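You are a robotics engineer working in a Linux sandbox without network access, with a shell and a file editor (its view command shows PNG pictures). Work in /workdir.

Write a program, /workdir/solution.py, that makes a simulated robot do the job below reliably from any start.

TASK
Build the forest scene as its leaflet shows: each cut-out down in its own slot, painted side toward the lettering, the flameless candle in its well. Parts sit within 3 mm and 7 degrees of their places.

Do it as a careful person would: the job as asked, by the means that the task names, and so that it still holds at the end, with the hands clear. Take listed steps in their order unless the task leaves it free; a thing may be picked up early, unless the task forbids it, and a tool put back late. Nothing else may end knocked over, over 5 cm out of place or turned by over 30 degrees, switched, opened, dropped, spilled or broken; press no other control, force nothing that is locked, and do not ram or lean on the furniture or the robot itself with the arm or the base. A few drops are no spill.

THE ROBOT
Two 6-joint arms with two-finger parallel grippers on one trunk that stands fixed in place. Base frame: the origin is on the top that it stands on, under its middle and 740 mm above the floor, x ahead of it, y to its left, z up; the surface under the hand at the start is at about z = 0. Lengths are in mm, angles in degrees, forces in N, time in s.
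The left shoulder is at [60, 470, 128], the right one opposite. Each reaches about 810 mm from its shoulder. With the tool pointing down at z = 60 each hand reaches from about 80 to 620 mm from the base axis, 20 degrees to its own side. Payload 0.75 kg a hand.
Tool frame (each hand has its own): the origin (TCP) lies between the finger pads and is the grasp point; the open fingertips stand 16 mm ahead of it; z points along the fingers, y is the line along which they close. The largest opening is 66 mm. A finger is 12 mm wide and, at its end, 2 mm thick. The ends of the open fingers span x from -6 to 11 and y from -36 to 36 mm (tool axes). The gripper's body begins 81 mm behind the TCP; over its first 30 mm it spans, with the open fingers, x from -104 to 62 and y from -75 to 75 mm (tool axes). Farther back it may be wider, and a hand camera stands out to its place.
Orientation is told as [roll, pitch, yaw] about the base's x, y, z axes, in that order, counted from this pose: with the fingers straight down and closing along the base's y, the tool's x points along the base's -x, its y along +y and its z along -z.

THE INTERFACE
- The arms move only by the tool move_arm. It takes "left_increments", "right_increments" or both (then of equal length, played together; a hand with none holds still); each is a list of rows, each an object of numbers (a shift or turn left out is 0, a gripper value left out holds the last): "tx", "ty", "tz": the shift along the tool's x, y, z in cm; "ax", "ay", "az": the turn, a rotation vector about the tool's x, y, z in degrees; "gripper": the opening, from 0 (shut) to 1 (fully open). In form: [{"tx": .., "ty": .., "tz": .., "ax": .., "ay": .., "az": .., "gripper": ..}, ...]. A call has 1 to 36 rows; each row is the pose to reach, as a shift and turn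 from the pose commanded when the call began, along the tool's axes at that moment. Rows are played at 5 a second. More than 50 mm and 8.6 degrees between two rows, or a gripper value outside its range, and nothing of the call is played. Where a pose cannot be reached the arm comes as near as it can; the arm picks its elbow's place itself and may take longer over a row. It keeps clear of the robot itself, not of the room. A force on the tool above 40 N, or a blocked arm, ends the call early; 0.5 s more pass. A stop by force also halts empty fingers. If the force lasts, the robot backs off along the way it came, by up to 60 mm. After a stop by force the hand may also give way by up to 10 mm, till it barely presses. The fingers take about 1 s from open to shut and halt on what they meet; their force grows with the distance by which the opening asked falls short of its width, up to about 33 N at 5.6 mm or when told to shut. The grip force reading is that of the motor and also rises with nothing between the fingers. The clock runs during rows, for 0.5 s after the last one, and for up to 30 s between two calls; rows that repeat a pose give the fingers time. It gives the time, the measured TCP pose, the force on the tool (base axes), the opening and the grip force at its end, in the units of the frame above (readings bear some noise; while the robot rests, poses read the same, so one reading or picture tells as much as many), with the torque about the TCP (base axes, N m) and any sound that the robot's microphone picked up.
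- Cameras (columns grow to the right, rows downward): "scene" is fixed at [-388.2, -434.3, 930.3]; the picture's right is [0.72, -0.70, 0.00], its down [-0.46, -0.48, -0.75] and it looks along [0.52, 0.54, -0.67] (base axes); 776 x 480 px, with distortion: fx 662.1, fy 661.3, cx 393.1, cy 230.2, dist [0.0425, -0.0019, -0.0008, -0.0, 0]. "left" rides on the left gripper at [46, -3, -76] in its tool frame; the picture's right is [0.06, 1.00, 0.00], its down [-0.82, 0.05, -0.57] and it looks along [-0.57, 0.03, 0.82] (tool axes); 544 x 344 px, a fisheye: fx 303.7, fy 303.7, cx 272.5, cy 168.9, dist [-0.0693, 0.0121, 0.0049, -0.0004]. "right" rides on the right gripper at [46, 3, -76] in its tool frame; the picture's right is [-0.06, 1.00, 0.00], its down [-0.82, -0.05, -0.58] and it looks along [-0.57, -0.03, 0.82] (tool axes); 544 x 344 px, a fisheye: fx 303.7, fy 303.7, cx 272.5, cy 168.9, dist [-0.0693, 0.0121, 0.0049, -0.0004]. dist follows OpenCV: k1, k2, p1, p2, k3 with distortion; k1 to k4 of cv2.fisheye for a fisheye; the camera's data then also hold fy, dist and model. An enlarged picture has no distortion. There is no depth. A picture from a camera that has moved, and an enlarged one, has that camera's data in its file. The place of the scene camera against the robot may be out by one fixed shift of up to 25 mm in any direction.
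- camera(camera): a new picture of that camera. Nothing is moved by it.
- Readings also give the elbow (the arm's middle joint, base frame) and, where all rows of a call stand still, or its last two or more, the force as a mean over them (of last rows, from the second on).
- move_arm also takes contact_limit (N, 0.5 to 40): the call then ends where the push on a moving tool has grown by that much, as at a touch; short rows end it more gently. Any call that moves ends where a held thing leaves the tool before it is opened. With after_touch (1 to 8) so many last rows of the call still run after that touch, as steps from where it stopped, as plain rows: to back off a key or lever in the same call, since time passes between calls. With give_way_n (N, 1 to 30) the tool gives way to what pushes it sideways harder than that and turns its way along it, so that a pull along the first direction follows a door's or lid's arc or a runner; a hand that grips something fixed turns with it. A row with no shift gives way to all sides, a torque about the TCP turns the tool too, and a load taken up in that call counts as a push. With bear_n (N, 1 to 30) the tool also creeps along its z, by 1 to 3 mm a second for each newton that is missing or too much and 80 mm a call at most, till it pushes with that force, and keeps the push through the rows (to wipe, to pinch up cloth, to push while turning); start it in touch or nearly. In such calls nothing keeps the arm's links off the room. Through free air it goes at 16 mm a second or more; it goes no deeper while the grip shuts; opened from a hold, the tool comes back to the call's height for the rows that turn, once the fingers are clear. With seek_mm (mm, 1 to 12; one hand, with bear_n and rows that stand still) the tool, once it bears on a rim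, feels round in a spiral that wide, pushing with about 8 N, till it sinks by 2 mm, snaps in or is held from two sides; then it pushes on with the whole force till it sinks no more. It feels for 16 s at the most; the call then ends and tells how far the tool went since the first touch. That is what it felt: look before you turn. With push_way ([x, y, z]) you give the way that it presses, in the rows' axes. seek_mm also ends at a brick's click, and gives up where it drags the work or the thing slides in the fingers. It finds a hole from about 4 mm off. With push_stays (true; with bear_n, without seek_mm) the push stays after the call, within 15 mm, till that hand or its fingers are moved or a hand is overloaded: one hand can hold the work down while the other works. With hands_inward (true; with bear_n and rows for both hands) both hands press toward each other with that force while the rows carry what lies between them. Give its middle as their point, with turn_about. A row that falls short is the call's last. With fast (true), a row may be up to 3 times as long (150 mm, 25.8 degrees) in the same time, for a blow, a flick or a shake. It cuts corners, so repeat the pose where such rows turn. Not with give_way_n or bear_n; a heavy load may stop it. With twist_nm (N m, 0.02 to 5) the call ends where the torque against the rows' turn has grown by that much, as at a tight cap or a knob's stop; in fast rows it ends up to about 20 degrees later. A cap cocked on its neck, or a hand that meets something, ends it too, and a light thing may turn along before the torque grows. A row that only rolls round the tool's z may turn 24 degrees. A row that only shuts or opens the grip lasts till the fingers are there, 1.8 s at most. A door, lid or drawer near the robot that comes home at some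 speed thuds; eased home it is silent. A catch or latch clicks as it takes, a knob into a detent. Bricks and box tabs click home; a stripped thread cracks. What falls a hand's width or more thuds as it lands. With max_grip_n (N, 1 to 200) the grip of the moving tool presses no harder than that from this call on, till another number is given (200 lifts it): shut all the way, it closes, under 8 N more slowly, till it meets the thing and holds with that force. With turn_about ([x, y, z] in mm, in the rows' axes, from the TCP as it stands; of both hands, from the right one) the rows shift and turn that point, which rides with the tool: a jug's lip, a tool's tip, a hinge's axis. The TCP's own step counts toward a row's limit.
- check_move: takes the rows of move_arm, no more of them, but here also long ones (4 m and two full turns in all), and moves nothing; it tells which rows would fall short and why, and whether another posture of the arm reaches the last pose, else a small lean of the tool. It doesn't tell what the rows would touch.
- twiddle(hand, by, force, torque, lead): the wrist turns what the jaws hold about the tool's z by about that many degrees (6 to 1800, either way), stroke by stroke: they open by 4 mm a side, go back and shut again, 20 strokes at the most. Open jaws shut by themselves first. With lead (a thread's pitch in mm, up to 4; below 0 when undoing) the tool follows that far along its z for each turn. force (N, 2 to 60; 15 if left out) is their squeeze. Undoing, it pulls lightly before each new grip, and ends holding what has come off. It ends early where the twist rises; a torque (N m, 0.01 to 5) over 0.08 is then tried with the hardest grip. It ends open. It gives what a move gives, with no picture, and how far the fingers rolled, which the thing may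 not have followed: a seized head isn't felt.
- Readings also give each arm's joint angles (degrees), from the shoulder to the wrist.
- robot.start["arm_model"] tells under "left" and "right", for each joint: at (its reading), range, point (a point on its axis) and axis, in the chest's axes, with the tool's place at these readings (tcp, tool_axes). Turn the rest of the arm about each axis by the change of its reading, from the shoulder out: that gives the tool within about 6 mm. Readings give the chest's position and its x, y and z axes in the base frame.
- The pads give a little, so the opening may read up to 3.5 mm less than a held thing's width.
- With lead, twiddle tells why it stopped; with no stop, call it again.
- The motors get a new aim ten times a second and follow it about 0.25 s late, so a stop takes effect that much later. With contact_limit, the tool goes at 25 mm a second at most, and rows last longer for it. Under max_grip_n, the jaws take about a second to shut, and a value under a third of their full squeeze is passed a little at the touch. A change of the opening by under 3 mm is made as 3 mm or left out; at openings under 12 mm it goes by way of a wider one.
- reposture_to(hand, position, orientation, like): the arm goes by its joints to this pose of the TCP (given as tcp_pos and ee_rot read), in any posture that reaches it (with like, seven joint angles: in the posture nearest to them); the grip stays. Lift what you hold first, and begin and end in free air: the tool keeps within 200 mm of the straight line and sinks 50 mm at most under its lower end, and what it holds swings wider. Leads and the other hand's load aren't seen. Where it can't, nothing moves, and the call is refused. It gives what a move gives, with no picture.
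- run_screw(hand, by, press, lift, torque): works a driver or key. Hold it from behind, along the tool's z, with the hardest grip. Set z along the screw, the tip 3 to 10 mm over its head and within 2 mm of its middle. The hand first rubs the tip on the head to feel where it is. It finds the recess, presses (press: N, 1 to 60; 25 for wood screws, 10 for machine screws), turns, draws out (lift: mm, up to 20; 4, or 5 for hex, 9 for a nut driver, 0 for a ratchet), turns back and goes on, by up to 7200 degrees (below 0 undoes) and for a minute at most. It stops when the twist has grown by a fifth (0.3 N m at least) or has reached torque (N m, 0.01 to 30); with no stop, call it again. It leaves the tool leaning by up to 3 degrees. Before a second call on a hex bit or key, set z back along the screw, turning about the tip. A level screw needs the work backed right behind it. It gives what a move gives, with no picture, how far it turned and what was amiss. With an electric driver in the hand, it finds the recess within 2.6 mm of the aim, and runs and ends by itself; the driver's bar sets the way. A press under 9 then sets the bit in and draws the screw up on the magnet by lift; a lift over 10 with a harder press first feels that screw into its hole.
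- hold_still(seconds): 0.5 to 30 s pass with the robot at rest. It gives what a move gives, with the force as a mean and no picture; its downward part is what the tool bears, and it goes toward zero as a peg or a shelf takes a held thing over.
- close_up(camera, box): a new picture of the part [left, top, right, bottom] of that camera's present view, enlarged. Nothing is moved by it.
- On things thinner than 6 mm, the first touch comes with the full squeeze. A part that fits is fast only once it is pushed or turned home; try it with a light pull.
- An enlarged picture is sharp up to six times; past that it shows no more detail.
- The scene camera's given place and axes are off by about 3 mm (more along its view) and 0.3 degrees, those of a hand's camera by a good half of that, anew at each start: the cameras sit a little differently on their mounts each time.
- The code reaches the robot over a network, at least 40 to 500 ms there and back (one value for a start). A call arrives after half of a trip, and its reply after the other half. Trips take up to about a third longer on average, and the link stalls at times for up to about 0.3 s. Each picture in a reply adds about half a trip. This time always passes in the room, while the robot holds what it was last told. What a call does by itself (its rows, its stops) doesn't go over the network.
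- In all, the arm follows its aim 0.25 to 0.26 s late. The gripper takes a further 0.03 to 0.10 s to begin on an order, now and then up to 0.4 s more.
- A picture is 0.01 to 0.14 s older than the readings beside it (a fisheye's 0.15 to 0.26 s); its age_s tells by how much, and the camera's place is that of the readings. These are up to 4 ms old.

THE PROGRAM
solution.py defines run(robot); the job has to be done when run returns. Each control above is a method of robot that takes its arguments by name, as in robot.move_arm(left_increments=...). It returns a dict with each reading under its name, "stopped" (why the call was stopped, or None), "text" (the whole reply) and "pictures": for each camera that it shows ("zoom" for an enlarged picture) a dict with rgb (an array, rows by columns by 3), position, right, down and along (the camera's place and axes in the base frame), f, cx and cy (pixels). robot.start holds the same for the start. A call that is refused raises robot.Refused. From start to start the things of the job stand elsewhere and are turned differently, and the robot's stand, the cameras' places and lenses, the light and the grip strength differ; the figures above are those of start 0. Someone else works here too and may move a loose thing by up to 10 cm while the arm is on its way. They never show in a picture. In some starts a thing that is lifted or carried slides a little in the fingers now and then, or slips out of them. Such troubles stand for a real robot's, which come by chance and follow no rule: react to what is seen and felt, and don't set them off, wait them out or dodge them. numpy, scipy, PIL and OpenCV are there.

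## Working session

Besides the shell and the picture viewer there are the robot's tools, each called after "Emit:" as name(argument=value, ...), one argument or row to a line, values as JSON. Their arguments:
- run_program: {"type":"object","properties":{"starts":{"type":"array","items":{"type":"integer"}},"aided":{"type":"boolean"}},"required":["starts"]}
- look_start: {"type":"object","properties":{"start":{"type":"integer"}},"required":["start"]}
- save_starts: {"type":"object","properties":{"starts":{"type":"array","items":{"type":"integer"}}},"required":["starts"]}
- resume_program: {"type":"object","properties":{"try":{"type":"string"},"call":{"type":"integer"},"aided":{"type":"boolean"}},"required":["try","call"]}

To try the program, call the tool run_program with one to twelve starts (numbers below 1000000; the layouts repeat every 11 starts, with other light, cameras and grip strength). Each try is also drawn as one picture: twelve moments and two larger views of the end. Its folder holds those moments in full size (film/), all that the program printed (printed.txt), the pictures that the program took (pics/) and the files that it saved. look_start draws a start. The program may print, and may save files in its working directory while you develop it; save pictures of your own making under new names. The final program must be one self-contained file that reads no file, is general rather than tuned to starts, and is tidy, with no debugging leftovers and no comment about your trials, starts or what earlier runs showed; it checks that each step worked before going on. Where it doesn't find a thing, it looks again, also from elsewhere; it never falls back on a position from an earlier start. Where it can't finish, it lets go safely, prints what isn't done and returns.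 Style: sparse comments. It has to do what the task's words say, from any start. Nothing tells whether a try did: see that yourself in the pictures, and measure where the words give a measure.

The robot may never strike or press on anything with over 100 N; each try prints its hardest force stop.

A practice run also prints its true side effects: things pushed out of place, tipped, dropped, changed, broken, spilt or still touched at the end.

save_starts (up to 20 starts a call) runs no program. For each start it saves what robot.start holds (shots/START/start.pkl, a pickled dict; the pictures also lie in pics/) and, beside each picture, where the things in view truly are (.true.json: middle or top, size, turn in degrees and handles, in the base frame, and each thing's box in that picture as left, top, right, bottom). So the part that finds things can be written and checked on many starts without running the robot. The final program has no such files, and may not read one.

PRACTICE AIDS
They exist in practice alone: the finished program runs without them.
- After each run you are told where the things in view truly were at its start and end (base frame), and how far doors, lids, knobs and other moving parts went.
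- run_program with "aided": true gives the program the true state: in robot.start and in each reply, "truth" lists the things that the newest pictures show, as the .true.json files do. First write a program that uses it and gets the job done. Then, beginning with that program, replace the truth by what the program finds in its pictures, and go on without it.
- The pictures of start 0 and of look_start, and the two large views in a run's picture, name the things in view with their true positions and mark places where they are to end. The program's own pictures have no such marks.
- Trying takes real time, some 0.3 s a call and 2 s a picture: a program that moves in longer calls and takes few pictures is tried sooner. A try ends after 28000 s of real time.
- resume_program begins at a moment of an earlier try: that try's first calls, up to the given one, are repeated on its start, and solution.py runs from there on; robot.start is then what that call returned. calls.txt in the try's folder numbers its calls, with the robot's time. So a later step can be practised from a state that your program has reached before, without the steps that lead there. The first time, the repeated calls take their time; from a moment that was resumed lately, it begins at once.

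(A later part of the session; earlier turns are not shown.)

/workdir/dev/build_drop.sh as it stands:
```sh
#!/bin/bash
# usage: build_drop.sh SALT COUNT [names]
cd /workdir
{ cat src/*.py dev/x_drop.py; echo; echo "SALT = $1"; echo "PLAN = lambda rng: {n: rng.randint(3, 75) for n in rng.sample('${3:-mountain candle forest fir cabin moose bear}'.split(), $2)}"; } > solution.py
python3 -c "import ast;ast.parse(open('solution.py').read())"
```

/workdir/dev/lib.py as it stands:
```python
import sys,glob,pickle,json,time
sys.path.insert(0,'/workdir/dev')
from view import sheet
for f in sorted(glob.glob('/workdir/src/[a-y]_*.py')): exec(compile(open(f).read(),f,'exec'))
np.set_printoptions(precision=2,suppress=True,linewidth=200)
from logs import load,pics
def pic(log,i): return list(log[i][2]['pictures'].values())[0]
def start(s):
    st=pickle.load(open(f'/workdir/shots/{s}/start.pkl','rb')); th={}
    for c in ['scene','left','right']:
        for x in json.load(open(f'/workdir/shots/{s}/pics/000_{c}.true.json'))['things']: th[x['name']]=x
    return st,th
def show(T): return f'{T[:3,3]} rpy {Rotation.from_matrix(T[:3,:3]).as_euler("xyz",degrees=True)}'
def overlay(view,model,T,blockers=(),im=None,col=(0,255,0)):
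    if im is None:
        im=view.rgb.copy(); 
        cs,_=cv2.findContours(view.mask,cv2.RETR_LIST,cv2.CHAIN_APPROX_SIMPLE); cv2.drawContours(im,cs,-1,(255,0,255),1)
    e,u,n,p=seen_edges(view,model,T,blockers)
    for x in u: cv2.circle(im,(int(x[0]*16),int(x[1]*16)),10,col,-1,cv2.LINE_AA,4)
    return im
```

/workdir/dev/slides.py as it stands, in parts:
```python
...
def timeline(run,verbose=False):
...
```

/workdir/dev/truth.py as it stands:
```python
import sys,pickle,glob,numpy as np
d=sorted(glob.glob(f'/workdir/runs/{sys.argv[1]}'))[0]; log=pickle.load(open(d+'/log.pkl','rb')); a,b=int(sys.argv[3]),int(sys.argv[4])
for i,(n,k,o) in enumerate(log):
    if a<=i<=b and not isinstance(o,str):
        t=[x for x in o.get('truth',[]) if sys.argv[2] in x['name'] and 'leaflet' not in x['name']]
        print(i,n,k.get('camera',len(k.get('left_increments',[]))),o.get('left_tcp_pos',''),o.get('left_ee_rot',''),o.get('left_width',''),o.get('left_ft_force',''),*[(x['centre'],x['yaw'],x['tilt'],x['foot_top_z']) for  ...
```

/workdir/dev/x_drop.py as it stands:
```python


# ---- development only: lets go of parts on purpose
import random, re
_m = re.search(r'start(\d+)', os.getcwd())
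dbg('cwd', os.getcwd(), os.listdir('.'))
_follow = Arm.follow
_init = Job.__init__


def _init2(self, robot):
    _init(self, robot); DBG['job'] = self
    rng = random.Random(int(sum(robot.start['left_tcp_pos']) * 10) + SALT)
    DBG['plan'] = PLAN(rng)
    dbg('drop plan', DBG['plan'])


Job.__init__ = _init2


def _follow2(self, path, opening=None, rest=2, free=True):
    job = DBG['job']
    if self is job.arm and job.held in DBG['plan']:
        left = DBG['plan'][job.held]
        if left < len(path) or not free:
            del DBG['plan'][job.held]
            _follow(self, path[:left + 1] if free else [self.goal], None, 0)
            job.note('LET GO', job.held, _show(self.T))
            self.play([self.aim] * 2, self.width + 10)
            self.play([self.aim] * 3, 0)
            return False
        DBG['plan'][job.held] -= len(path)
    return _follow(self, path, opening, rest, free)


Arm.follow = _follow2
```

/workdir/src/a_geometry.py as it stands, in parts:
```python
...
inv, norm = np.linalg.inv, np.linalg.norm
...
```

Emit:
run_program(
  starts=[16,17,18,19,20,21,22,23,24,25,26],
  aided=true,
)

```text
start 16: the program ran to its end; ended at 571 s after 286 calls; force stops 0; side effects: none; picture: runs/029_start16/film.png
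truly, at the start (base frame, mm): slotted scene base middle [98.0, 176.0, 15.0], turned -50.0 degrees; mountain cut-out middle [375.0, 400.0, 77.0], turned -90.0 degrees; forest cut-out middle [375.0, 0.0, 58.0], turned -90.0 degrees; fir cut-out middle [290.0, 30.0, 59.0], turned -90.0 degrees; cabin cut-out middle [290.0, 415.0, 45.0], turned -90.0 degrees; moose cut-out middle [205.0, -22.0, 41.0], turned -90.0 degrees; bear cut-out middle [205.0, 372.0, 30.0], turned -90.0 degrees; flameless candle middle [336.0, 173.0, 23.0], turned -159.0 degrees; brass thumb nut middle [250.0, -439.0, 124.0], turned -148.0 degrees; clamping flange middle [251.0, -439.0, 109.0], turned -91.0 degrees; tan bristle ring middle [251.0, -439.0, 94.0], turned -91.0 degrees; buff middle [251.0, -439.0, 76.0], turned -91.0 degrees; black bristle ring middle [250.0, -439.0, 58.0], turned -91.0 degrees; black bristle ring middle [250.0, -439.0, 40.0], turned -91.0 degrees; brushroll stand middle [250.0, -439.0, 65.0], turned -91.0 degrees; brushroll leaflet middle [544.0, -300.0, 133.0], turned -90.0 degrees
truly, at the end (base frame, mm): slotted scene base middle [98.0, 176.0, 15.0], turned -50.0 degrees; mountain cut-out middle [139.0, 210.0, 89.0], turned -50.0 degrees; forest cut-out middle [91.0, 211.0, 70.0], turned -50.0 degrees; fir cut-out middle [44.0, 212.0, 71.0], turned -50.0 degrees; cabin cut-out middle [118.0, 124.0, 57.0], turned -50.0 degrees; moose cut-out middle [36.0, 165.0, 53.0], turned -50.0 degrees; bear cut-out middle [85.0, 108.0, 42.0], turned -50.0 degrees; flameless candle middle [149.0, 143.0, 41.0], turned -12.0 degrees; brass thumb nut middle [250.0, -439.0, 124.0], turned -148.0 degrees; clamping flange middle [251.0, -439.0, 109.0], turned -91.0 degrees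; tan bristle ring middle [251.0, -439.0, 94.0], turned -91.0 degrees; buff middle [251.0, -439.0, 76.0], turned -91.0 degrees; black bristle ring middle [250.0, -439.0, 58.0], turned -91.0 degrees; black bristle ring middle [250.0, -439.0, 40.0], turned -91.0 degrees; frayed buff middle [255.0, -280.0, 9.0], turned -70.0 degrees; brushroll stand middle [250.0, -439.0, 65.0], turned -91.0 degrees
The forest scene is built.

start 17: the program ran to its end; ended at 666 s after 317 calls; force stops 0; side effects: none; picture: runs/029_start17/film.png
truly, at the start (base frame, mm): slotted scene base middle [136.0, 209.0, 15.0], turned -50.0 degrees; mountain cut-out middle [375.0, 400.0, 77.0], turned -90.0 degrees; forest cut-out middle [375.0, 0.0, 58.0], turned -90.0 degrees; fir cut-out middle [290.0, 30.0, 59.0], turned -90.0 degrees; cabin cut-out middle [290.0, 415.0, 45.0], turned -90.0 degrees; moose cut-out middle [205.0, -22.0, 41.0], turned -90.0 degrees; bear cut-out middle [205.0, 372.0, 30.0], turned -90.0 degrees; flameless candle middle [139.0, -16.0, 23.0], turned 10.0 degrees; brass thumb nut middle [250.0, -440.0, 124.0], turned -149.0 degrees; clamping flange middle [251.0, -439.0, 109.0], turned -90.0 degrees; tan bristle ring middle [251.0, -439.0, 94.0], turned -90.0 degrees; buff middle [250.0, -439.0, 76.0], turned -90.0 degrees; black bristle ring middle [250.0, -440.0, 58.0], turned -90.0 degrees; black bristle ring middle [250.0, -440.0, 40.0], turned -90.0 degrees; brushroll stand middle [250.0, -440.0, 65.0], turned -90.0 degrees; brushroll leaflet middle [544.0, -300.0, 133.0], turned -90.0 degrees
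truly, at the end (base frame, mm): slotted scene base middle [136.0, 209.0, 15.0], turned -50.0 degrees; mountain cut-out middle [178.0, 243.0, 89.0], turned -50.0 degrees; forest cut-out middle [130.0, 245.0, 70.0], turned -50.0 degrees; fir cut-out middle [82.0, 246.0, 71.0], turned -50.0 degrees; cabin cut-out middle [155.0, 157.0, 57.0], turned -50.0 degrees; moose cut-out middle [74.0, 200.0, 53.0], turned -50.0 degrees; bear cut-out middle [122.0, 141.0, 42.0], turned -50.0 degrees; flameless candle middle [187.0, 176.0, 41.0], turned 124.0 degrees; brass thumb nut middle [250.0, -440.0, 124.0], turned -149.0 degrees; clamping flange middle [251.0, -439.0, 109.0], turned -90.0 degrees; tan bristle ring middle [251.0, -439.0, 94.0], turned -90.0 degrees; buff middle [250.0, -439.0, 76.0], turned -90.0 degrees; black bristle ring middle [250.0, -440.0, 58.0], turned -90.0 degrees; black bristle ring middle [250.0, -440.0, 40.0], turned -90.0 degrees; frayed buff middle [255.0, -280.0, 9.0], turned -70.0 degrees; brushroll stand middle [250.0, -440.0, 65.0], turned -90.0 degrees
The forest scene is built.

start 18: the program ran to its end; ended at 661 s after 365 calls; force stops 0; side effects: none; picture: runs/029_start18/film.png
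truly, at the start (base frame, mm): slotted scene base middle [204.0, 203.0, 15.0], turned -53.0 degrees; mountain cut-out middle [375.0, 400.0, 77.0], turned -90.0 degrees; forest cut-out middle [375.0, 0.0, 58.0], turned -90.0 degrees; fir cut-out middle [290.0, 30.0, 59.0], turned -90.0 degrees; cabin cut-out middle [290.0, 415.0, 45.0], turned -90.0 degrees; moose cut-out middle [205.0, -22.0, 41.0], turned -90.0 degrees; bear cut-out middle [205.0, 372.0, 30.0], turned -90.0 degrees; flameless candle middle [369.0, 129.0, 23.0], turned 76.0 degrees; brass thumb nut middle [250.0, -441.0, 124.0], turned -63.0 degrees; clamping flange middle [250.0, -441.0, 109.0], turned -89.0 degrees; tan bristle ring middle [250.0, -440.0, 94.0], turned -89.0 degrees; buff middle [250.0, -440.0, 76.0], turned -89.0 degrees; black bristle ring middle [250.0, -440.0, 58.0], turned -89.0 degrees; black bristle ring middle [250.0, -440.0, 40.0], turned -89.0 degrees; brushroll stand middle [250.0, -441.0, 65.0], turned -90.0 degrees; brushroll leaflet middle [544.0, -300.0, 133.0], turned -90.0 degrees
truly, at the end (base frame, mm): slotted scene base middle [205.0, 201.0, 15.0], turned -53.0 degrees; mountain cut-out middle [248.0, 234.0, 89.0], turned -53.0 degrees; forest cut-out middle [201.0, 238.0, 70.0], turned -53.0 degrees; fir cut-out middle [153.0, 240.0, 71.0], turned -53.0 degrees; cabin cut-out middle [222.0, 149.0, 57.0], turned -53.0 degrees; moose cut-out middle [143.0, 195.0, 53.0], turned -53.0 degrees; bear cut-out middle [188.0, 134.0, 42.0], turned -53.0 degrees; flameless candle middle [254.0, 165.0, 41.0], turned 37.0 degrees; brass thumb nut middle [250.0, -441.0, 124.0], turned -63.0 degrees; clamping flange middle [250.0, -441.0, 109.0], turned -89.0 degrees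; tan bristle ring middle [250.0, -440.0, 94.0], turned -89.0 degrees; buff middle [250.0, -440.0, 76.0], turned -89.0 degrees; black bristle ring middle [250.0, -440.0, 58.0], turned -89.0 degrees; black bristle ring middle [250.0, -440.0, 40.0], turned -89.0 degrees; frayed buff middle [255.0, -280.0, 9.0], turned -70.0 degrees; brushroll stand middle [250.0, -441.0, 65.0], turned -90.0 degrees
Trouble: the forest does not find its seat
The forest scene is built.

start 19: the program ran to its end; ended at 551 s after 295 calls; force stops 0; side effects: none; picture: runs/029_start19/film.png
truly, at the start (base frame, mm): slotted scene base middle [199.0, 203.0, 15.0], turned 150.0 degrees; mountain cut-out middle [375.0, 400.0, 77.0], turned -90.0 degrees; forest cut-out middle [375.0, 0.0, 58.0], turned -90.0 degrees; fir cut-out middle [290.0, 30.0, 59.0], turned -90.0 degrees; cabin cut-out middle [290.0, 415.0, 45.0], turned -90.0 degrees; moose cut-out middle [205.0, -23.0, 41.0], turned -90.0 degrees; bear cut-out middle [205.0, 372.0, 30.0], turned -90.0 degrees; flameless candle middle [147.0, 31.0, 23.0], turned 138.0 degrees; forest scene leaflet middle [551.0, 312.0, 133.0], turned -92.0 degrees; frayed buff middle [255.0, -280.0, 9.0], turned -70.0 degrees; brushroll leaflet middle [544.0, -300.0, 133.0], turned -90.0 degrees; carousel leaflet middle [513.0, 780.0, 133.0], turned 90.0 degrees; turntable spindle middle [690.0, 615.0, 94.0], turned 90.0 degrees
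truly, at the end (base frame, mm): slotted scene base middle [199.0, 203.0, 15.0], turned 150.0 degrees; mountain cut-out middle [173.0, 156.0, 89.0], turned 150.0 degrees; forest cut-out middle [218.0, 171.0, 70.0], turned 150.0 degrees; fir cut-out middle [262.0, 187.0, 71.0], turned 150.0 degrees; cabin cut-out middle [163.0, 245.0, 57.0], turned 150.0 degrees; moose cut-out middle [255.0, 234.0, 53.0], turned 150.0 degrees; bear cut-out middle [190.0, 271.0, 42.0], turned 150.0 degrees; flameless candle middle [141.0, 216.0, 41.0], turned 59.0 degrees; brass thumb nut middle [250.0, -440.0, 124.0], turned -143.0 degrees; clamping flange middle [251.0, -439.0, 109.0], turned -91.0 degrees; tan bristle ring middle [251.0, -439.0, 94.0], turned -91.0 degrees; buff middle [250.0, -439.0, 76.0], turned -90.0 degrees; black bristle ring middle [250.0, -440.0, 58.0], turned -90.0 degrees; forest scene leaflet middle [551.0, 312.0, 133.0], turned -92.0 degrees; black bristle ring middle [250.0, -440.0, 40.0], turned -90.0 degrees; frayed buff middle [255.0, -280.0, 9.0], turned -70.0 degrees
Trouble: the fir does not find its seat
The forest scene is built.

start 20: the program ran to its end; ended at 640 s after 332 calls; force stops 0; side effects: none; picture: runs/029_start20/film.png
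truly, at the start (base frame, mm): slotted scene base middle [145.0, 150.0, 15.0], turned 81.0 degrees; mountain cut-out middle [375.0, 350.0, 77.0], turned -90.0 degrees; forest cut-out middle [375.0, -50.0, 58.0], turned -90.0 degrees; fir cut-out middle [290.0, -20.0, 59.0], turned -90.0 degrees; cabin cut-out middle [290.0, 365.0, 45.0], turned -90.0 degrees; moose cut-out middle [205.0, -72.0, 41.0], turned -90.0 degrees; bear cut-out middle [205.0, 322.0, 30.0], turned -90.0 degrees; flameless candle middle [150.0, 326.0, 23.0], turned 110.0 degrees; brass thumb nut middle [250.0, -490.0, 125.0], turned -46.0 degrees; clamping flange middle [251.0, -490.0, 109.0], turned -90.0 degrees; tan bristle ring middle [251.0, -490.0, 94.0], turned -90.0 degrees; buff middle [250.0, -490.0, 76.0], turned -90.0 degrees; black bristle ring middle [250.0, -490.0, 58.0], turned -90.0 degrees; black bristle ring middle [250.0, -490.0, 40.0], turned -90.0 degrees; brushroll leaflet middle [544.0, -350.0, 133.0], turned -90.0 degrees; brushroll stand middle [250.0, -490.0, 65.0], turned -90.0 degrees
truly, at the end (base frame, mm): slotted scene base middle [145.0, 150.0, 15.0], turned 81.0 degrees; mountain cut-out middle [91.0, 159.0, 89.0], turned 81.0 degrees; forest cut-out middle [122.0, 121.0, 70.0], turned 81.0 degrees; fir cut-out middle [152.0, 86.0, 71.0], turned 81.0 degrees; cabin cut-out middle [171.0, 198.0, 57.0], turned 81.0 degrees; moose cut-out middle [192.0, 109.0, 53.0], turned 81.0 degrees; bear cut-out middle [205.0, 183.0, 42.0], turned 81.0 degrees; flameless candle middle [136.0, 210.0, 41.0], turned -126.0 degrees; brass thumb nut middle [250.0, -490.0, 125.0], turned -46.0 degrees; clamping flange middle [251.0, -490.0, 109.0], turned -90.0 degrees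; forest scene leaflet middle [525.0, 97.0, 133.0], turned -83.0 degrees; tan bristle ring middle [251.0, -490.0, 94.0], turned -90.0 degrees; black bristle ring middle [250.0, -490.0, 58.0], turned -90.0 degrees; frayed buff middle [255.0, -330.0, 9.0], turned -70.0 degrees; black bristle ring middle [250.0, -490.0, 40.0], turned -90.0 degrees; brushroll stand middle [250.0, -490.0, 65.0], turned -90.0 degrees
The forest scene is built.

start 21: the program ran to its end; ended at 692 s after 336 calls; force stops 0; side effects: none; picture: runs/029_start21/film.png
truly, at the start (base frame, mm): slotted scene base middle [160.0, 173.0, 15.0], turned 117.0 degrees; mountain cut-out middle [375.0, 400.0, 77.0], turned -90.0 degrees; forest cut-out middle [375.0, 0.0, 58.0], turned -90.0 degrees; fir cut-out middle [290.0, 30.0, 59.0], turned -90.0 degrees; cabin cut-out middle [290.0, 415.0, 45.0], turned -90.0 degrees; moose cut-out middle [205.0, -22.0, 41.0], turned -90.0 degrees; bear cut-out middle [205.0, 372.0, 30.0], turned -90.0 degrees; flameless candle middle [198.0, -148.0, 23.0], turned -75.0 degrees; brass thumb nut middle [250.0, -440.0, 124.0], turned -65.0 degrees; clamping flange middle [250.0, -440.0, 109.0], turned -90.0 degrees; tan bristle ring middle [250.0, -440.0, 94.0], turned -90.0 degrees; buff middle [250.0, -440.0, 76.0], turned -90.0 degrees; black bristle ring middle [250.0, -440.0, 58.0], turned -90.0 degrees; black bristle ring middle [250.0, -440.0, 40.0], turned -90.0 degrees; brushroll stand middle [250.0, -440.0, 65.0], turned -90.0 degrees; brushroll leaflet middle [544.0, -300.0, 133.0], turned -90.0 degrees
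truly, at the end (base frame, mm): slotted scene base middle [160.0, 173.0, 15.0], turned 117.0 degrees; mountain cut-out middle [112.0, 148.0, 89.0], turned 117.0 degrees; forest cut-out middle [159.0, 136.0, 70.0], turned 118.0 degrees; fir cut-out middle [205.0, 126.0, 71.0], turned 117.0 degrees; cabin cut-out middle [152.0, 228.0, 57.0], turned 117.0 degrees; moose cut-out middle [223.0, 169.0, 53.0], turned 118.0 degrees; bear cut-out middle [188.0, 237.0, 42.0], turned 117.0 degrees; flameless candle middle [118.0, 216.0, 41.0], turned 177.0 degrees; brass thumb nut middle [250.0, -440.0, 124.0], turned -65.0 degrees; clamping flange middle [250.0, -440.0, 109.0], turned -90.0 degrees; tan bristle ring middle [250.0, -440.0, 94.0], turned -90.0 degrees; buff middle [250.0, -440.0, 76.0], turned -90.0 degrees; black bristle ring middle [250.0, -440.0, 58.0], turned -90.0 degrees; forest scene leaflet middle [556.0, 180.0, 133.0], turned -91.0 degrees; black bristle ring middle [250.0, -440.0, 40.0], turned -90.0 degrees; frayed buff middle [255.0, -280.0, 9.0], turned -70.0 degrees
The forest scene is built.

start 22: the program ran to its end; ended at 554 s after 307 calls; force stops 0; side effects: none; picture: runs/029_start22/film.png
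truly, at the start (base frame, mm): slotted scene base middle [186.0, 163.0, 15.0], turned -34.0 degrees; mountain cut-out middle [375.0, 350.0, 77.0], turned -90.0 degrees; forest cut-out middle [375.0, -50.0, 58.0], turned -90.0 degrees; fir cut-out middle [290.0, -20.0, 59.0], turned -90.0 degrees; cabin cut-out middle [290.0, 365.0, 45.0], turned -90.0 degrees; moose cut-out middle [205.0, -73.0, 41.0], turned -90.0 degrees; bear cut-out middle [205.0, 322.0, 30.0], turned -90.0 degrees; flameless candle middle [399.0, 178.0, 23.0], turned -154.0 degrees; forest scene leaflet middle [548.0, 133.0, 133.0], turned -92.0 degrees; carousel leaflet middle [513.0, 730.0, 133.0], turned 90.0 degrees; carousel post middle [690.0, 483.0, 80.0], turned 90.0 degrees; frayed buff middle [255.0, -330.0, 9.0], turned -70.0 degrees; turntable spindle middle [690.0, 565.0, 94.0], turned 90.0 degrees; carousel post middle [690.0, 647.0, 80.0], turned 90.0 degrees; red ski school t-shirt middle [142.0, 710.0, 24.0], its own corners (two of the hem, then the upper outer ends) [[134.0, 740.0, 1.0], [122.0, 718.0, 1.0], [165.0, 661.0, 1.0], [61.0, 726.0, 7.0]], the middle of its top edge [202.0, 711.0, 10.0], 23% lying open; brushroll leaflet middle [544.0, -350.0, 133.0], turned -90.0 degrees
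truly, at the end (base frame, mm): slotted scene base middle [186.0, 163.0, 15.0], turned -34.0 degrees; mountain cut-out middle [216.0, 208.0, 89.0], turned -34.0 degrees; forest cut-out middle [169.0, 196.0, 70.0], turned -34.0 degrees; fir cut-out middle [124.0, 183.0, 71.0], turned -33.0 degrees; cabin cut-out middle [219.0, 120.0, 57.0], turned -34.0 degrees; moose cut-out middle [129.0, 136.0, 53.0], turned -34.0 degrees; bear cut-out middle [191.0, 95.0, 42.0], turned -34.0 degrees; flameless candle middle [244.0, 147.0, 41.0], turned -30.0 degrees; clamping flange middle [250.0, -490.0, 109.0], turned -90.0 degrees; tan bristle ring middle [250.0, -490.0, 94.0], turned -90.0 degrees; buff middle [250.0, -490.0, 76.0], turned -90.0 degrees; black bristle ring middle [250.0, -490.0, 58.0], turned -90.0 degrees; frayed buff middle [255.0, -330.0, 9.0], turned -70.0 degrees; black bristle ring middle [250.0, -490.0, 40.0], turned -90.0 degrees; brushroll stand middle [250.0, -490.0, 65.0], turned -90.0 degrees; brushroll leaflet middle [544.0, -350.0, 133.0], turned -90.0 degrees
Trouble: the candle is not where it was
The forest scene is built.

start 23: the program ran to its end; ended at 473 s after 285 calls; force stops 0; side effects: none; picture: runs/029_start23/film.png
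truly, at the start (base frame, mm): slotted scene base middle [115.0, 198.0, 15.0], turned 147.0 degrees; mountain cut-out middle [375.0, 400.0, 77.0], turned -90.0 degrees; forest cut-out middle [375.0, 0.0, 58.0], turned -90.0 degrees; fir cut-out middle [290.0, 30.0, 59.0], turned -90.0 degrees; cabin cut-out middle [290.0, 415.0, 45.0], turned -90.0 degrees; moose cut-out middle [205.0, -22.0, 41.0], turned -90.0 degrees; bear cut-out middle [205.0, 372.0, 30.0], turned -90.0 degrees; flameless candle middle [287.0, 220.0, 23.0], turned 167.0 degrees; brass thumb nut middle [251.0, -439.0, 124.0], turned -155.0 degrees; clamping flange middle [251.0, -439.0, 109.0], turned -92.0 degrees; tan bristle ring middle [251.0, -439.0, 94.0], turned -92.0 degrees; buff middle [251.0, -439.0, 76.0], turned -91.0 degrees; black bristle ring middle [251.0, -439.0, 58.0], turned -91.0 degrees; black bristle ring middle [251.0, -439.0, 40.0], turned -91.0 degrees; brushroll stand middle [251.0, -439.0, 65.0], turned -91.0 degrees; brushroll leaflet middle [544.0, -300.0, 133.0], turned -90.0 degrees
truly, at the end (base frame, mm): slotted scene base middle [114.0, 198.0, 15.0], turned 148.0 degrees; mountain cut-out middle [85.0, 152.0, 89.0], turned 148.0 degrees; forest cut-out middle [131.0, 166.0, 70.0], turned 148.0 degrees; fir cut-out middle [176.0, 180.0, 71.0], turned 148.0 degrees; cabin cut-out middle [80.0, 241.0, 57.0], turned 148.0 degrees; moose cut-out middle [170.0, 227.0, 53.0], turned 148.0 degrees; bear cut-out middle [107.0, 267.0, 42.0], turned 148.0 degrees; flameless candle middle [55.0, 214.0, 41.0], turned -146.0 degrees; brass thumb nut middle [251.0, -439.0, 124.0], turned -155.0 degrees; clamping flange middle [251.0, -439.0, 109.0], turned -92.0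 degrees; tan bristle ring middle [251.0, -439.0, 94.0], turned -92.0 degrees; buff middle [251.0, -439.0, 76.0], turned -91.0 degrees; black bristle ring middle [251.0, -439.0, 58.0], turned -91.0 degrees; black bristle ring middle [251.0, -439.0, 40.0], turned -91.0 degrees; frayed buff middle [255.0, -280.0, 9.0], turned -70.0 degrees; brushroll stand middle [251.0, -439.0, 65.0], turned -91.0 degrees
The forest scene is built.

start 24: the program ran to its end; ended at 546 s after 314 calls; force stops 0; side effects: none; picture: runs/029_start24/film.png
truly, at the start (base frame, mm): slotted scene base middle [169.0, 214.0, 15.0], turned -179.0 degrees; mountain cut-out middle [375.0, 400.0, 77.0], turned -90.0 degrees; forest cut-out middle [375.0, 0.0, 58.0], turned -90.0 degrees; fir cut-out middle [290.0, 30.0, 59.0], turned -90.0 degrees; cabin cut-out middle [290.0, 415.0, 45.0], turned -90.0 degrees; moose cut-out middle [205.0, -22.0, 41.0], turned -90.0 degrees; bear cut-out middle [205.0, 372.0, 30.0], turned -90.0 degrees; flameless candle middle [356.0, 262.0, 23.0], turned 31.0 degrees; brass thumb nut middle [251.0, -439.0, 124.0], turned -148.0 degrees; clamping flange middle [251.0, -439.0, 109.0], turned -91.0 degrees; tan bristle ring middle [251.0, -439.0, 94.0], turned -91.0 degrees; buff middle [251.0, -439.0, 76.0], turned -91.0 degrees; black bristle ring middle [251.0, -439.0, 58.0], turned -91.0 degrees; black bristle ring middle [251.0, -439.0, 40.0], turned -91.0 degrees; brushroll stand middle [251.0, -439.0, 65.0], turned -91.0 degrees; brushroll leaflet middle [544.0, -300.0, 133.0], turned -90.0 degrees
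truly, at the end (base frame, mm): slotted scene base middle [169.0, 212.0, 15.0], turned -179.0 degrees; mountain cut-out middle [171.0, 158.0, 89.0], turned -179.0 degrees; forest cut-out middle [201.0, 195.0, 70.0], turned -178.0 degrees; fir cut-out middle [231.0, 232.0, 71.0], turned -179.0 degrees; cabin cut-out middle [117.0, 229.0, 57.0], turned -179.0 degrees; moose cut-out middle [201.0, 267.0, 53.0], turned -179.0 degrees; bear cut-out middle [125.0, 266.0, 42.0], turned -179.0 degrees; flameless candle middle [111.0, 193.0, 41.0], turned 48.0 degrees; brass thumb nut middle [251.0, -439.0, 124.0], turned -148.0 degrees; clamping flange middle [251.0, -439.0, 109.0], turned -91.0 degrees; tan bristle ring middle [251.0, -439.0, 94.0], turned -91.0 degrees; buff middle [251.0, -439.0, 76.0], turned -91.0 degrees; black bristle ring middle [251.0, -439.0, 58.0], turned -91.0 degrees; black bristle ring middle [251.0, -439.0, 40.0], turned -91.0 degrees; frayed buff middle [255.0, -280.0, 9.0], turned -70.0 degrees; brushroll stand middle [251.0, -439.0, 65.0], turned -91.0 degrees
The forest scene is built.

start 25: the program ran to its end; ended at 522 s after 298 calls; force stops 0; side effects: none; picture: runs/029_start25/film.png
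truly, at the start (base frame, mm): slotted scene base middle [130.0, 184.0, 15.0], turned 105.0 degrees; mountain cut-out middle [375.0, 400.0, 77.0], turned -90.0 degrees; forest cut-out middle [375.0, 0.0, 58.0], turned -90.0 degrees; fir cut-out middle [290.0, 30.0, 59.0], turned -90.0 degrees; cabin cut-out middle [290.0, 415.0, 45.0], turned -90.0 degrees; moose cut-out middle [205.0, -23.0, 41.0], turned -90.0 degrees; bear cut-out middle [205.0, 372.0, 30.0], turned -90.0 degrees; flameless candle middle [329.0, 216.0, 23.0], turned 168.0 degrees; frayed buff middle [255.0, -280.0, 9.0], turned -70.0 degrees; forest scene leaflet middle [509.0, 283.0, 133.0], turned -87.0 degrees; brushroll leaflet middle [544.0, -300.0, 133.0], turned -90.0 degrees
truly, at the end (base frame, mm): slotted scene base middle [130.0, 184.0, 15.0], turned 105.0 degrees; mountain cut-out middle [77.0, 170.0, 89.0], turned 105.0 degrees; forest cut-out middle [120.0, 149.0, 70.0], turned 105.0 degrees; fir cut-out middle [164.0, 128.0, 71.0], turned 105.0 degrees; cabin cut-out middle [134.0, 238.0, 57.0], turned 105.0 degrees; moose cut-out middle [191.0, 166.0, 53.0], turned 105.0 degrees; bear cut-out middle [171.0, 239.0, 42.0], turned 105.0 degrees; flameless candle middle [97.0, 234.0, 41.0], turned 108.0 degrees; brass thumb nut middle [250.0, -438.0, 124.0], turned -131.0 degrees; clamping flange middle [250.0, -438.0, 109.0], turned -92.0 degrees; tan bristle ring middle [250.0, -438.0, 94.0], turned -92.0 degrees; buff middle [249.0, -437.0, 76.0], turned -92.0 degrees; forest scene leaflet middle [509.0, 283.0, 133.0], turned -87.0 degrees; black bristle ring middle [250.0, -438.0, 58.0], turned -92.0 degrees; black bristle ring middle [250.0, -438.0, 40.0], turned -92.0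 degrees; frayed buff middle [255.0, -280.0, 9.0], turned -70.0 degrees
The forest scene is built.

start 26: the program ran to its end; ended at 567 s after 301 calls; force stops 0; side effects: none; picture: runs/029_start26/film.png
truly, at the start (base frame, mm): slotted scene base middle [177.0, 212.0, 15.0], turned -38.0 degrees; mountain cut-out middle [375.0, 400.0, 77.0], turned -90.0 degrees; forest cut-out middle [375.0, 0.0, 58.0], turned -90.0 degrees; fir cut-out middle [290.0, 30.0, 59.0], turned -90.0 degrees; cabin cut-out middle [290.0, 415.0, 45.0], turned -90.0 degrees; moose cut-out middle [205.0, -22.0, 41.0], turned -90.0 degrees; bear cut-out middle [205.0, 372.0, 30.0], turned -90.0 degrees; flameless candle middle [347.0, 166.0, 23.0], turned -108.0 degrees; brass thumb nut middle [250.0, -441.0, 124.0], turned -71.0 degrees; clamping flange middle [250.0, -441.0, 109.0], turned -90.0 degrees; tan bristle ring middle [250.0, -441.0, 94.0], turned -90.0 degrees; buff middle [250.0, -441.0, 76.0], turned -90.0 degrees; black bristle ring middle [250.0, -441.0, 58.0], turned -90.0 degrees; black bristle ring middle [250.0, -441.0, 40.0], turned -90.0 degrees; brushroll stand middle [250.0, -441.0, 65.0], turned -90.0 degrees; brushroll leaflet middle [544.0, -300.0, 133.0], turned -90.0 degrees
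truly, at the end (base frame, mm): slotted scene base middle [177.0, 212.0, 15.0], turned -38.0 degrees; mountain cut-out middle [209.0, 255.0, 89.0], turned -37.0 degrees; forest cut-out middle [162.0, 246.0, 70.0], turned -38.0 degrees; fir cut-out middle [116.0, 236.0, 71.0], turned -37.0 degrees; cabin cut-out middle [206.0, 167.0, 57.0], turned -38.0 degrees; moose cut-out middle [118.0, 189.0, 53.0], turned -38.0 degrees; bear cut-out middle [177.0, 143.0, 42.0], turned -38.0 degrees; flameless candle middle [234.0, 191.0, 41.0], turned 47.0 degrees; brass thumb nut middle [250.0, -441.0, 124.0], turned -71.0 degrees; clamping flange middle [250.0, -441.0, 109.0], turned -90.0 degrees; tan bristle ring middle [250.0, -441.0, 94.0], turned -90.0 degrees; buff middle [250.0, -441.0, 76.0], turned -90.0 degrees; black bristle ring middle [250.0, -441.0, 58.0], turned -90.0 degrees; black bristle ring middle [250.0, -441.0, 40.0], turned -90.0 degrees; frayed buff middle [255.0, -280.0, 9.0], turned -70.0 degrees; brushroll stand middle [250.0, -441.0, 65.0], turned -90.0 degrees
The forest scene is built.
```

```bash
cd /workdir && python3 dev/score.py 029 && rm -rf dev/src_v029 && cp -r src dev/src_v029 && cat dev/slides.py | head -40
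```

```text
029_start16 mou 0.8/0 can 0.2/0 for 1.1/0 fir 0.4/0 cab 0.7/0 moo 1.2/0 bea 0.8/1 |
029_start17 mou 1.0/0 can 0.2/0 for 0.8/0 fir 1.1/0 cab 0.9/0 moo 0.9/0 bea 0.4/0 | 86:mountain tilt 4 y 4.3 103:mountain tilt 0 y 0.0 104:mountain tilt 2 y -2.1 105:mountain tilt 0 y 0.0
029_start18 mou 0.5/0 can 0.6/0 for 1.1/0 fir 0.4/0 cab 0.4/0 moo 0.9/0 bea 0.3/0 | 85:mountain tilt 3 y -2.6 86:mountain tilt 0 y 0.2
029_start19 mou 1.0/0 can 1.3/0 for 0.5/0 fir 0.7/0 cab 0.4/0 moo 1.0/0 bea 1.3/0 | 45:mountain tilt 4 y -4.8 46:mountain tilt 0 y -0.3
029_start20 mou 0.9/0 can 0.3/0 for 0.3/0 fir 1.1/0 cab 0.6/0 moo 1.3/0 bea 1.0/1 |
029_start21 mou 0.5/0 can 0.6/0 for 0.6/0 fir 0.8/0 cab 0.7/0 moo 0.5/0 bea 1.3/0 | 158:mountain tilt 4 y -4.4 171:mountain tilt 1 y -1.2
029_start22 mou 0.3/0 can 1.5/0 for 0.6/0 fir 0.6/0 cab 1.0/0 moo 0.4/0 bea 0.9/0 |
029_start23 mou 0.4/0 can 0.6/0 for 0.6/0 fir 0.4/0 cab 0.6/0 moo 0.5/0 bea 0.9/0 |
029_start24 mou 1.1/0 can 0.3/0 for 0.5/0 fir 1.0/0 cab 0.3/0 moo 0.6/0 bea 0.8/0 | 49:mountain tilt 3 y -3.0 94:mountain tilt 1 y -1.0
029_start25 mou 0.8/0 can 1.5/0 for 1.1/0 fir 1.0/0 cab 0.9/0 moo 0.7/0 bea 0.5/0 |
029_start26 mou 1.3/0 can 0.6/0 for 0.9/0 fir 1.1/0 cab 1.5/0 moo 0.5/0 bea 0.6/0 |
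import sys; exec(open('/workdir/dev/lib.py').read())
import pickle,glob
def timeline(run,verbose=False):
    d=sorted(glob.glob(f'/workdir/runs/{run}*'))[0]; log=pickle.load(open(d+'/log.pkl','rb'))
    last=None; out=[]
    for i,(n,k,o) in enumerate(log):
        if isinstance(o,str) or 'left_tcp_pos' not in o: continue
        w=o['left_width']; R=Rotation.from_euler('xyz',o['left_ee_rot'],degrees=True).as_matrix(); T=pose(R,o['left_tcp_pos'])@DOWN
        for x in o.get('truth',[]):
            if ('cut-out' in x['name'] and w<8) or ('candle' in x['name'] and 30<w<40):
                p=apply(inv(T),x['centre'])
                if norm(p)<75 and abs(p[1])<16: out.append((i,n,o['time_s'],x['name'].split()[0],p,x['tilt'],tilt_of(T@DOWN),o['left_grip_force'],T[:3,3]))
    return out
if __name__=='__main__':
    a,b=int(sys.argv[2]),int(sys.argv[3])
    for r in timeline(sys.argv[1]):
        if a<=r[0]<=b: print(r[0],r[1],r[2],r[3],r[4],'tilt',r[5],'tool tilt %.1f'%r[6],'grip',r[7],r[8])
```

```bash
cd /workdir && grep -l "slipped" runs/0{1,2}*/printed.txt | tr '\n' ' '; python3 dev/truth.py 018_start9 mountain 20 36 | cut -c1-200; cat > /tmp/t4.py <<'EOF'
import sys; sys.argv=['x']
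__name__='m'
exec(open('/workdir/dev/slides.py').read())
for d in sorted(glob.glob('/workdir/runs/029*')+glob.glob('/workdir/runs/02[0-2]*')+glob.glob('/workdir/runs/019*')):
    try: tl=timeline(d.split('/')[-1])
    except Exception: continue
    ev=[]; t0=None
    for a,b in zip(tl,tl[1:]):
        if a[3]!=b[3] or b[0]-a[0]>6: t0=b[2]; continue
        t0=t0 or a[2]
        if norm(a[4]-b[4])>5.5: ev.append(f"{b[3]}@{a[2]-t0:.0f}-{b[2]-t0:.0f}s z{a[8][2]:.0f}>{b[8][2]:.0f} {np.round(b[4]-a[4]).astype(int).tolist()}")
    if ev: print(d.split('/')[-1],ev)
EOF
python3 /tmp/t4.py
```

```text
runs/018_start9/printed.txt runs/023_start102/printed.txt runs/026_start0/printed.txt runs/026_start1/printed.txt runs/026_start2/printed.txt runs/026_start3/printed.txt runs/026_start4/printed.txt runs/026_start5/printed.txt runs/026_start6/printed.txt runs/026_start7/printed.txt runs/027_start0/printed.txt runs/027_start2/printed.txt runs/027_start3/printed.txt runs/027_start4/printed.txt runs/027_start5/printed.txt 20 move_arm 11 [263.5, 40.9, 225.8] [-0.1, -7.7, -64.4] 65.9 [8.7, -21.2, 5.7] ([375.0, 350.0, 77.0], -90.0, 0, [6.0, 148.0])
21 camera left     ([375.0, 350.0, 77.0], -90.0, 0, [6.0, 148.0])
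22 move_arm 15 [197.3, 233.0, 245.3] [4.1, 4.3, -107.2] 65.9 [6.3, -12.0, 4.1] ([375.0, 350.0, 77.0], -90.0, 0, [6.0, 148.0])
23 camera left     ([375.0, 350.0, 77.0], -90.0, 0, [6.0, 148.0])
24 move_arm 20 [107.2, 187.5, 248.4] [5.0, -3.6, -42.1] 65.9 [0.4, 11.6, -7.5] ([375.0, 350.0, 77.0], -90.0, 0, [6.0, 148.0])
25 camera left     ([375.0, 350.0, 77.0], -90.0, 0, [6.0, 148.0])
26 move_arm 18 [246.4, 404.0, 234.0] [6.1, 0.2, -24.1] 65.9 [9.7, -6.8, 7.6] ([375.0, 350.0, 77.0], -90.0, 0, [6.0, 148.0])
27 camera left     ([375.0, 350.0, 77.0], -90.0, 0, [6.0, 148.0])
28 move_arm 19 [381.9, 352.8, 175.8] [2.1, 5.6, -89.3] 32.1 [-13.0, 3.9, -3.5] ([375.0, 350.0, 77.0], -90.0, 0, [6.0, 148.0])
29 camera left     ([375.0, 350.0, 77.0], -90.0, 0, [6.0, 148.0])
30 move_arm 7 [385.0, 352.8, 116.6] [3.2, 5.4, -89.5] 24.0 [0.7, 0.3, 7.2] ([375.0, 350.0, 77.0], -90.0, 0, [6.0, 148.0])
31 camera left     ([375.0, 350.0, 77.0], -90.0, 0, [6.0, 148.0])
32 move_arm 3 [383.7, 350.5, 106.7] [3.3, 5.3, -89.9] 24.0 [2.3, -1.1, 6.8] ([375.0, 350.0, 77.0], -90.0, 0, [6.0, 148.0])
33 move_arm 4 [383.7, 350.3, 105.9] [3.1, 5.4, -90.2] 5.7 [2.9, -1.2, 8.7] ([379.0, 350.0, 77.0], -90.0, 3, [6.0, 148.0])
34 camera left     ([379.0, 350.0, 77.0], -90.0, 3, [6.0, 148.0])
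35 move_arm 8 [383.5, 350.6, 135.4] [2.8, 5.8, -89.6] 5.1 [1.2, -0.2, -10.8] ([380.0, 350.0, 106.0], -89.0, 1, [35.0, 178.0])
36 close_up left     ([380.0, 350.0, 106.0], -89.0, 1, [35.0, 178.0])
019_start0 ['mountain@9-18s z288>276 [4, -5, 10]', 'mountain@38-46s z279>291 [-3, 6, 0]', 'mountain@47-55s z291>288 [2, -7, 1]', 'forest@10-19s z290>292 [4, -6, 0]', 'fir@9-18s z288>266 [3, -5, 0]', 'cabin@9-18s z289>263 [-5, 3, -1]', 'moose@10-19s z290>247 [4, -5, 0]', 'bear@10-18s z288>255 [-5, 3, 0]']
019_start3 ['mountain@10-18s z290>279 [-1, 7, -1]', 'flameless@3-9s z64>245 [-4, -4, 0]', 'forest@11-19s z288>288 [0, 7, 0]', 'fir@3-10s z113>290 [-6, 3, 0]', 'fir@10-19s z290>263 [1, 7, -1]', 'cabin@3-10s z99>292 [-3, 4, 2]', 'cabin@10-19s z292>252 [3, 8, 0]', 'moose@3-11s z92>293 [8, -1, 2]', 'moose@11-22s z293>268 [-11, -1, -1]', 'moose@22-29s z268>251 [6, -8, 0]', 'moose@29-38s z251>111 [1, 7, 1]', 'bear@11-20s z291>245 [4, 8, 0]']
019_start6 ['mountain@10-18s z288>276 [3, -16, 0]', 'flameless@2-10s z61>245 [-17, 1, -1]', 'forest@2-10s z118>289 [2, 7, 2]', 'forest@10-20s z289>290 [8, -17, 0]', 'fir@2-10s z112>288 [3, 11, 2]', 'fir@10-19s z288>267 [5, -16, -1]', 'cabin@2-10s z102>291 [-1, -8, -1]', 'cabin@10-19s z291>264 [-14, 9, 0]', 'cabin@19-24s z264>251 [7, 7, 0]', 'moose@3-10s z88>290 [1, 13, 1]', 'moose@10-20s z290>245 [5, -16, 0]', 'bear@2-10s z84>289 [-2, -8, -1]', 'bear@10-20s z289>260 [-12, 9, 0]', 'bear@20-25s z260>246 [7, 6, 0]']
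019_start7 ['mountain@10-20s z288>274 [5, -5, 5]', 'forest@0-3s z85>117 [17, -1, 15]']
020_start10 ['mountain@2-9s z127>291 [2, -8, 0]', 'mountain@9-13s z291>277 [-4, -7, 0]', 'flameless@2-10s z64>250 [-5, 13, -3]', 'forest@2-10s z126>292 [1, 12, -5]', 'fir@2-9s z117>294 [-1, 15, 0]', 'cabin@2-10s z94>293 [1, 15, 3]', 'moose@2-9s z88>292 [-1, 18, 1]', 'moose@9-15s z292>249 [13, 7, -1]', 'moose@15-21s z249>115 [-1, -8, 4]', 'bear@2-9s z86>292 [2, 14, 1]']
020_start11 ['forest@10-20s z291>293 [4, -6, 0]', 'fir@10-20s z290>257 [4, -5, 0]', 'cabin@2-10s z101>291 [-1, -6, -1]', 'cabin@10-20s z291>262 [-5, 3, 0]', 'moose@10-20s z292>248 [4, -5, 0]', 'bear@23-30s z246>105 [-6, 0, 1]', 'bear@49-56s z236>274 [1, -6, 1]', 'bear@61-70s z289>256 [-5, 3, -1]']
020_start12 ['flameless@2-9s z64>247 [6, -2, 0]', 'forest@2-10s z124>292 [2, 5, -2]', 'forest@16-22s z293>146 [0, -2, 7]', 'fir@2-10s z117>293 [5, 3, -1]', 'moose@2-10s z93>293 [6, 5, -3]']
020_start13 ['mountain@20-23s z151>135 [0, -1, 6]', 'mountain@39-42s z281>294 [-2, -1, 6]', 'flameless@2-9s z65>248 [4, 4, 1]', 'fir@2-10s z118>295 [-1, -10, -1]', 'cabin@2-10s z95>293 [0, 8, 6]', 'moose@2-10s z96>291 [-1, -11, -1]', 'bear@2-10s z84>293 [1, 7, 2]']
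020_start14 ['mountain@10-15s z291>278 [0, 6, 0]', 'flameless@2-8s z63>247 [-4, -4, -1]', 'forest@2-10s z113>292 [-3, -3, -4]', 'forest@10-16s z292>284 [1, 7, -1]', 'fir@2-10s z114>292 [-7, 2, 4]', 'fir@10-16s z292>270 [1, 8, -1]', 'cabin@10-16s z293>253 [2, 8, 0]', 'moose@2-10s z87>290 [-8, 1, 1]', 'moose@10-16s z290>246 [2, 9, -1]', 'moose@16-23s z246>108 [0, -6, 0]', 'bear@10-16s z290>246 [3, 7, 0]']
020_start7 ['mountain@10-20s z288>275 [5, -4, 0]', 'forest@11-21s z286>293 [7, -5, 0]', 'fir@10-20s z286>262 [5, -4, 0]', 'cabin@10-20s z290>257 [6, -4, 0]', 'moose@3-10s z89>288 [-5, 3, 1]', 'moose@10-20s z288>246 [7, -5, -1]', 'bear@10-20s z290>254 [-7, -1, 0]']
020_start9 ['mountain@2-10s z127>288 [-4, 5, -1]', 'mountain@10-18s z288>277 [19, -2, -1]', 'mountain@18-24s z277>273 [-11, 12, 0]', 'forest@2-10s z110>290 [-7, 0, 7]', 'forest@10-19s z290>287 [21, -3, 0]', 'forest@19-24s z287>286 [-11, 15, 0]', 'fir@2-10s z106>292 [-10, 3, 3]', 'fir@10-18s z292>268 [18, 0, -1]', 'fir@18-24s z268>256 [-11, 11, 0]', 'cabin@2-10s z105>289 [4, -12, -5]', 'cabin@10-18s z289>252 [-16, -9, 0]', 'cabin@18-26s z252>112 [2, 6, -3]', 'cabin@34-37s z86>82 [2, -5, 2]', 'moose@2-10s z85>287 [-11, 5, 3]', 'moose@10-18s z287>260 [18, -1, -2]', 'moose@18-24s z260>243 [-11, 12, 0]', 'bear@2-10s z83>287 [5, -10, 3]', 'bear@10-17s z287>244 [-11, -12, -2]']
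022_start11 ['forest@10-20s z290>291 [4, -6, 0]', 'fir@10-20s z291>272 [3, -5, 0]', 'moose@9-19s z291>247 [3, -5, 2]']
029_start16 ['mountain@10-18s z290>276 [-8, -9, 0]', 'flameless@2-11s z64>240 [-6, -1, -3]', 'flameless@11-15s z240>246 [1, 7, -2]', 'forest@2-10s z121>291 [5, 6, -3]', 'forest@10-20s z291>293 [-5, -13, -1]', 'forest@22-30s z292>132 [-6, -5, -3]', 'fir@2-10s z125>290 [8, 5, -1]', 'fir@10-19s z290>274 [-8, -11, 0]', 'cabin@10-19s z291>266 [0, 12, -1]', 'cabin@19-24s z266>254 [7, -2, 0]', 'moose@2-10s z92>290 [8, 6, -2]', 'moose@10-19s z290>246 [-6, -11, 0]', 'bear@10-19s z292>261 [-1, 12, -1]', 'bear@19-24s z261>246 [8, -1, 0]']
029_start17 ['mountain@3-10s z127>289 [-1, 6, -1]', 'mountain@10-19s z289>276 [3, -15, 0]', 'flameless@2-11s z60>238 [-6, -13, 0]', 'flameless@11-17s z238>246 [-11, 7, 0]', 'forest@2-10s z117>289 [2, 7, 1]', 'forest@10-20s z289>292 [8, -17, -1]', 'fir@2-10s z122>290 [3, 12, 0]', 'fir@10-19s z290>272 [5, -17, 0]', 'cabin@2-10s z102>291 [-1, -9, -1]', 'cabin@10-20s z291>264 [-12, 10, -1]', 'cabin@20-24s z264>252 [7, 5, 0]', 'moose@2-10s z90>290 [2, 12, 1]', 'moose@10-20s z290>245 [6, -16, -1]', 'bear@2-10s z84>289 [-1, -8, 0]', 'bear@10-19s z289>258 [-13, 9, -1]', 'bear@19-24s z258>245 [6, 6, 0]']
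029_start18 ['mountain@0-2s z97>126 [-1, -1, 13]', 'mountain@9-17s z288>289 [6, -5, 3]', 'mountain@0-2s z118>148 [-3, -1, 14]', 'mountain@2-10s z148>288 [-6, 6, 4]', 'mountain@12-19s z288>302 [6, -6, 0]', 'forest@10-18s z291>292 [6, -6, 12]', 'forest@42-49s z276>289 [-7, 6, 1]', 'forest@49-58s z289>302 [7, -6, 6]', 'fir@2-10s z119>291 [-4, 4, 5]', 'fir@10-18s z291>277 [7, -5, 0]', 'cabin@10-18s z288>258 [7, -5, 0]', 'moose@10-18s z290>245 [6, -4, -1]', 'bear@10-18s z288>255 [-7, -1, 0]']
029_start19 ['flameless@2-11s z61>231 [-9, -9, 1]', 'flameless@11-18s z231>245 [14, -2, 0]', 'forest@2-10s z115>290 [2, 5, 2]', 'forest@15-22s z288>134 [3, -1, 6]', 'fir@2-10s z125>292 [3, 9, 5]', 'fir@10-14s z292>284 [3, 2, 4]', 'fir@14-20s z284>149 [4, -1, 6]', 'cabin@2-10s z102>290 [0, -8, 7]', 'moose@2-10s z91>291 [2, 10, -1]', 'bear@2-10s z84>289 [-3, -7, 0]']
029_start20 ['mountain@2-9s z128>288 [-4, 5, -1]', 'mountain@9-18s z288>280 [18, -2, -2]', 'mountain@18-23s z280>276 [-10, 13, 0]', 'flameless@2-10s z66>244 [19, 11, -3]', 'forest@2-10s z114>291 [-8, 0, 8]', 'forest@10-18s z291>292 [22, -2, 0]', 'forest@18-24s z292>292 [-12, 14, 0]', 'fir@2-10s z119>291 [-10, 6, 4]', 'fir@10-18s z291>279 [20, -2, -2]', 'fir@18-24s z279>274 [-11, 13, 0]', 'cabin@2-9s z103>288 [4, -13, -4]', 'cabin@9-18s z288>254 [-17, -9, 0]', 'cabin@18-25s z254>112 [1, 7, -4]', 'moose@2-10s z90>288 [-12, 5, 1]', 'moose@10-18s z288>258 [19, -1, -2]', 'moose@18-23s z258>243 [-9, 13, 0]', 'moose@23-29s z243>104 [0, -6, -1]', 'bear@2-9s z83>289 [4, -10, 0]', 'bear@9-16s z289>243 [-9, -13, -2]']
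029_start21 ['mountain@2-10s z128>290 [3, -9, 0]', 'mountain@10-16s z290>280 [-5, -6, 0]', 'flameless@2-11s z64>258 [12, 13, -1]', 'flameless@11-17s z258>248 [-22, 6, -2]', 'forest@2-10s z113>292 [0, 8, -7]', 'forest@10-17s z292>281 [10, 7, -3]', 'mountain@0-6s z292>296 [-5, -5, -2]', 'fir@2-10s z126>293 [1, 17, 0]', 'cabin@2-10s z97>290 [1, 16, 3]', 'moose@2-10s z89>293 [-1, 18, 1]', 'moose@10-17s z293>250 [13, 6, -1]', 'moose@17-24s z250>115 [-2, -8, 3]', 'bear@3-10s z84>292 [2, 14, 0]', 'bear@10-17s z292>247 [12, 8, 0]', 'bear@17-24s z247>104 [-1, -5, 1]']
029_start22 ['mountain@9-18s z289>276 [2, -6, 0]', 'forest@10-18s z289>290 [5, -6, 1]', 'fir@9-18s z289>274 [4, -5, 0]', 'cabin@9-17s z290>263 [-5, 3, 0]', 'moose@9-18s z292>247 [4, -5, 0]', 'bear@9-18s z290>256 [-5, 4, 0]']
029_start23 ['mountain@2-10s z127>292 [0, 3, 5]', 'mountain@13-18s z283>156 [1, -2, 7]', 'flameless@2-8s z66>248 [0, -5, 5]', 'forest@10-14s z292>292 [3, -2, 4]', 'fir@2-9s z127>293 [6, 3, 9]', 'moose@2-9s z97>289 [6, 4, -3]']
029_start24 ['flameless@2-8s z63>247 [-7, -7, 5]', 'forest@2-10s z130>291 [-2, -6, -3]', 'fir@2-10s z128>293 [-1, -10, 5]', 'cabin@2-10s z97>292 [1, 7, 3]', 'cabin@10-15s z292>255 [-3, -6, 0]', 'moose@2-10s z95>293 [0, -11, -2]', 'bear@2-10s z84>295 [2, 7, 2]']
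029_start25 ['mountain@2-9s z128>292 [-3, 1, 7]', 'mountain@9-15s z292>282 [0, 7, 0]', 'flameless@2-10s z66>246 [-4, -2, -4]', 'forest@0-2s z78>109 [-13, -1, 22]', 'forest@2-10s z109>290 [-8, 0, 0]', 'forest@10-15s z290>308 [1, 7, -2]', 'fir@2-9s z125>291 [-8, 4, 0]', 'fir@9-15s z291>274 [3, 8, 3]', 'cabin@2-10s z98>291 [-2, 4, 3]', 'cabin@10-16s z291>253 [2, 8, -1]', 'cabin@16-21s z253>116 [3, -4, 6]', 'moose@2-10s z85>292 [8, 0, 2]', 'moose@10-18s z292>266 [-11, -2, -1]', 'moose@18-24s z266>248 [7, -6, 0]', 'moose@24-30s z248>107 [0, 8, 1]', 'bear@9-15s z290>246 [2, 7, 0]']
```

```bash
cd /workdir && dev/build_drop.sh 2 3 "forest fir cabin moose bear"; cat > dev/story.sh <<'EOF'
#!/bin/bash
# short story of the recoveries in a run
grep -v '^   fit' /workdir/runs/$1/debug.txt | awk '/LET GO/{p=1} p{print; if(/review seen/) p=0}' | grep -v -E 'board |at 18|push ' | sed 's/ base \[.*//; s/  */ /g; s/ F \[[^]]*\]//; s/array//g; s/\(\.[0-9]\)[0-9]\([] ,]\)/\1\2/g' | cut -c1-${2:-120}
EOF
chmod +x dev/story.sh
```

```text
(no output)
```

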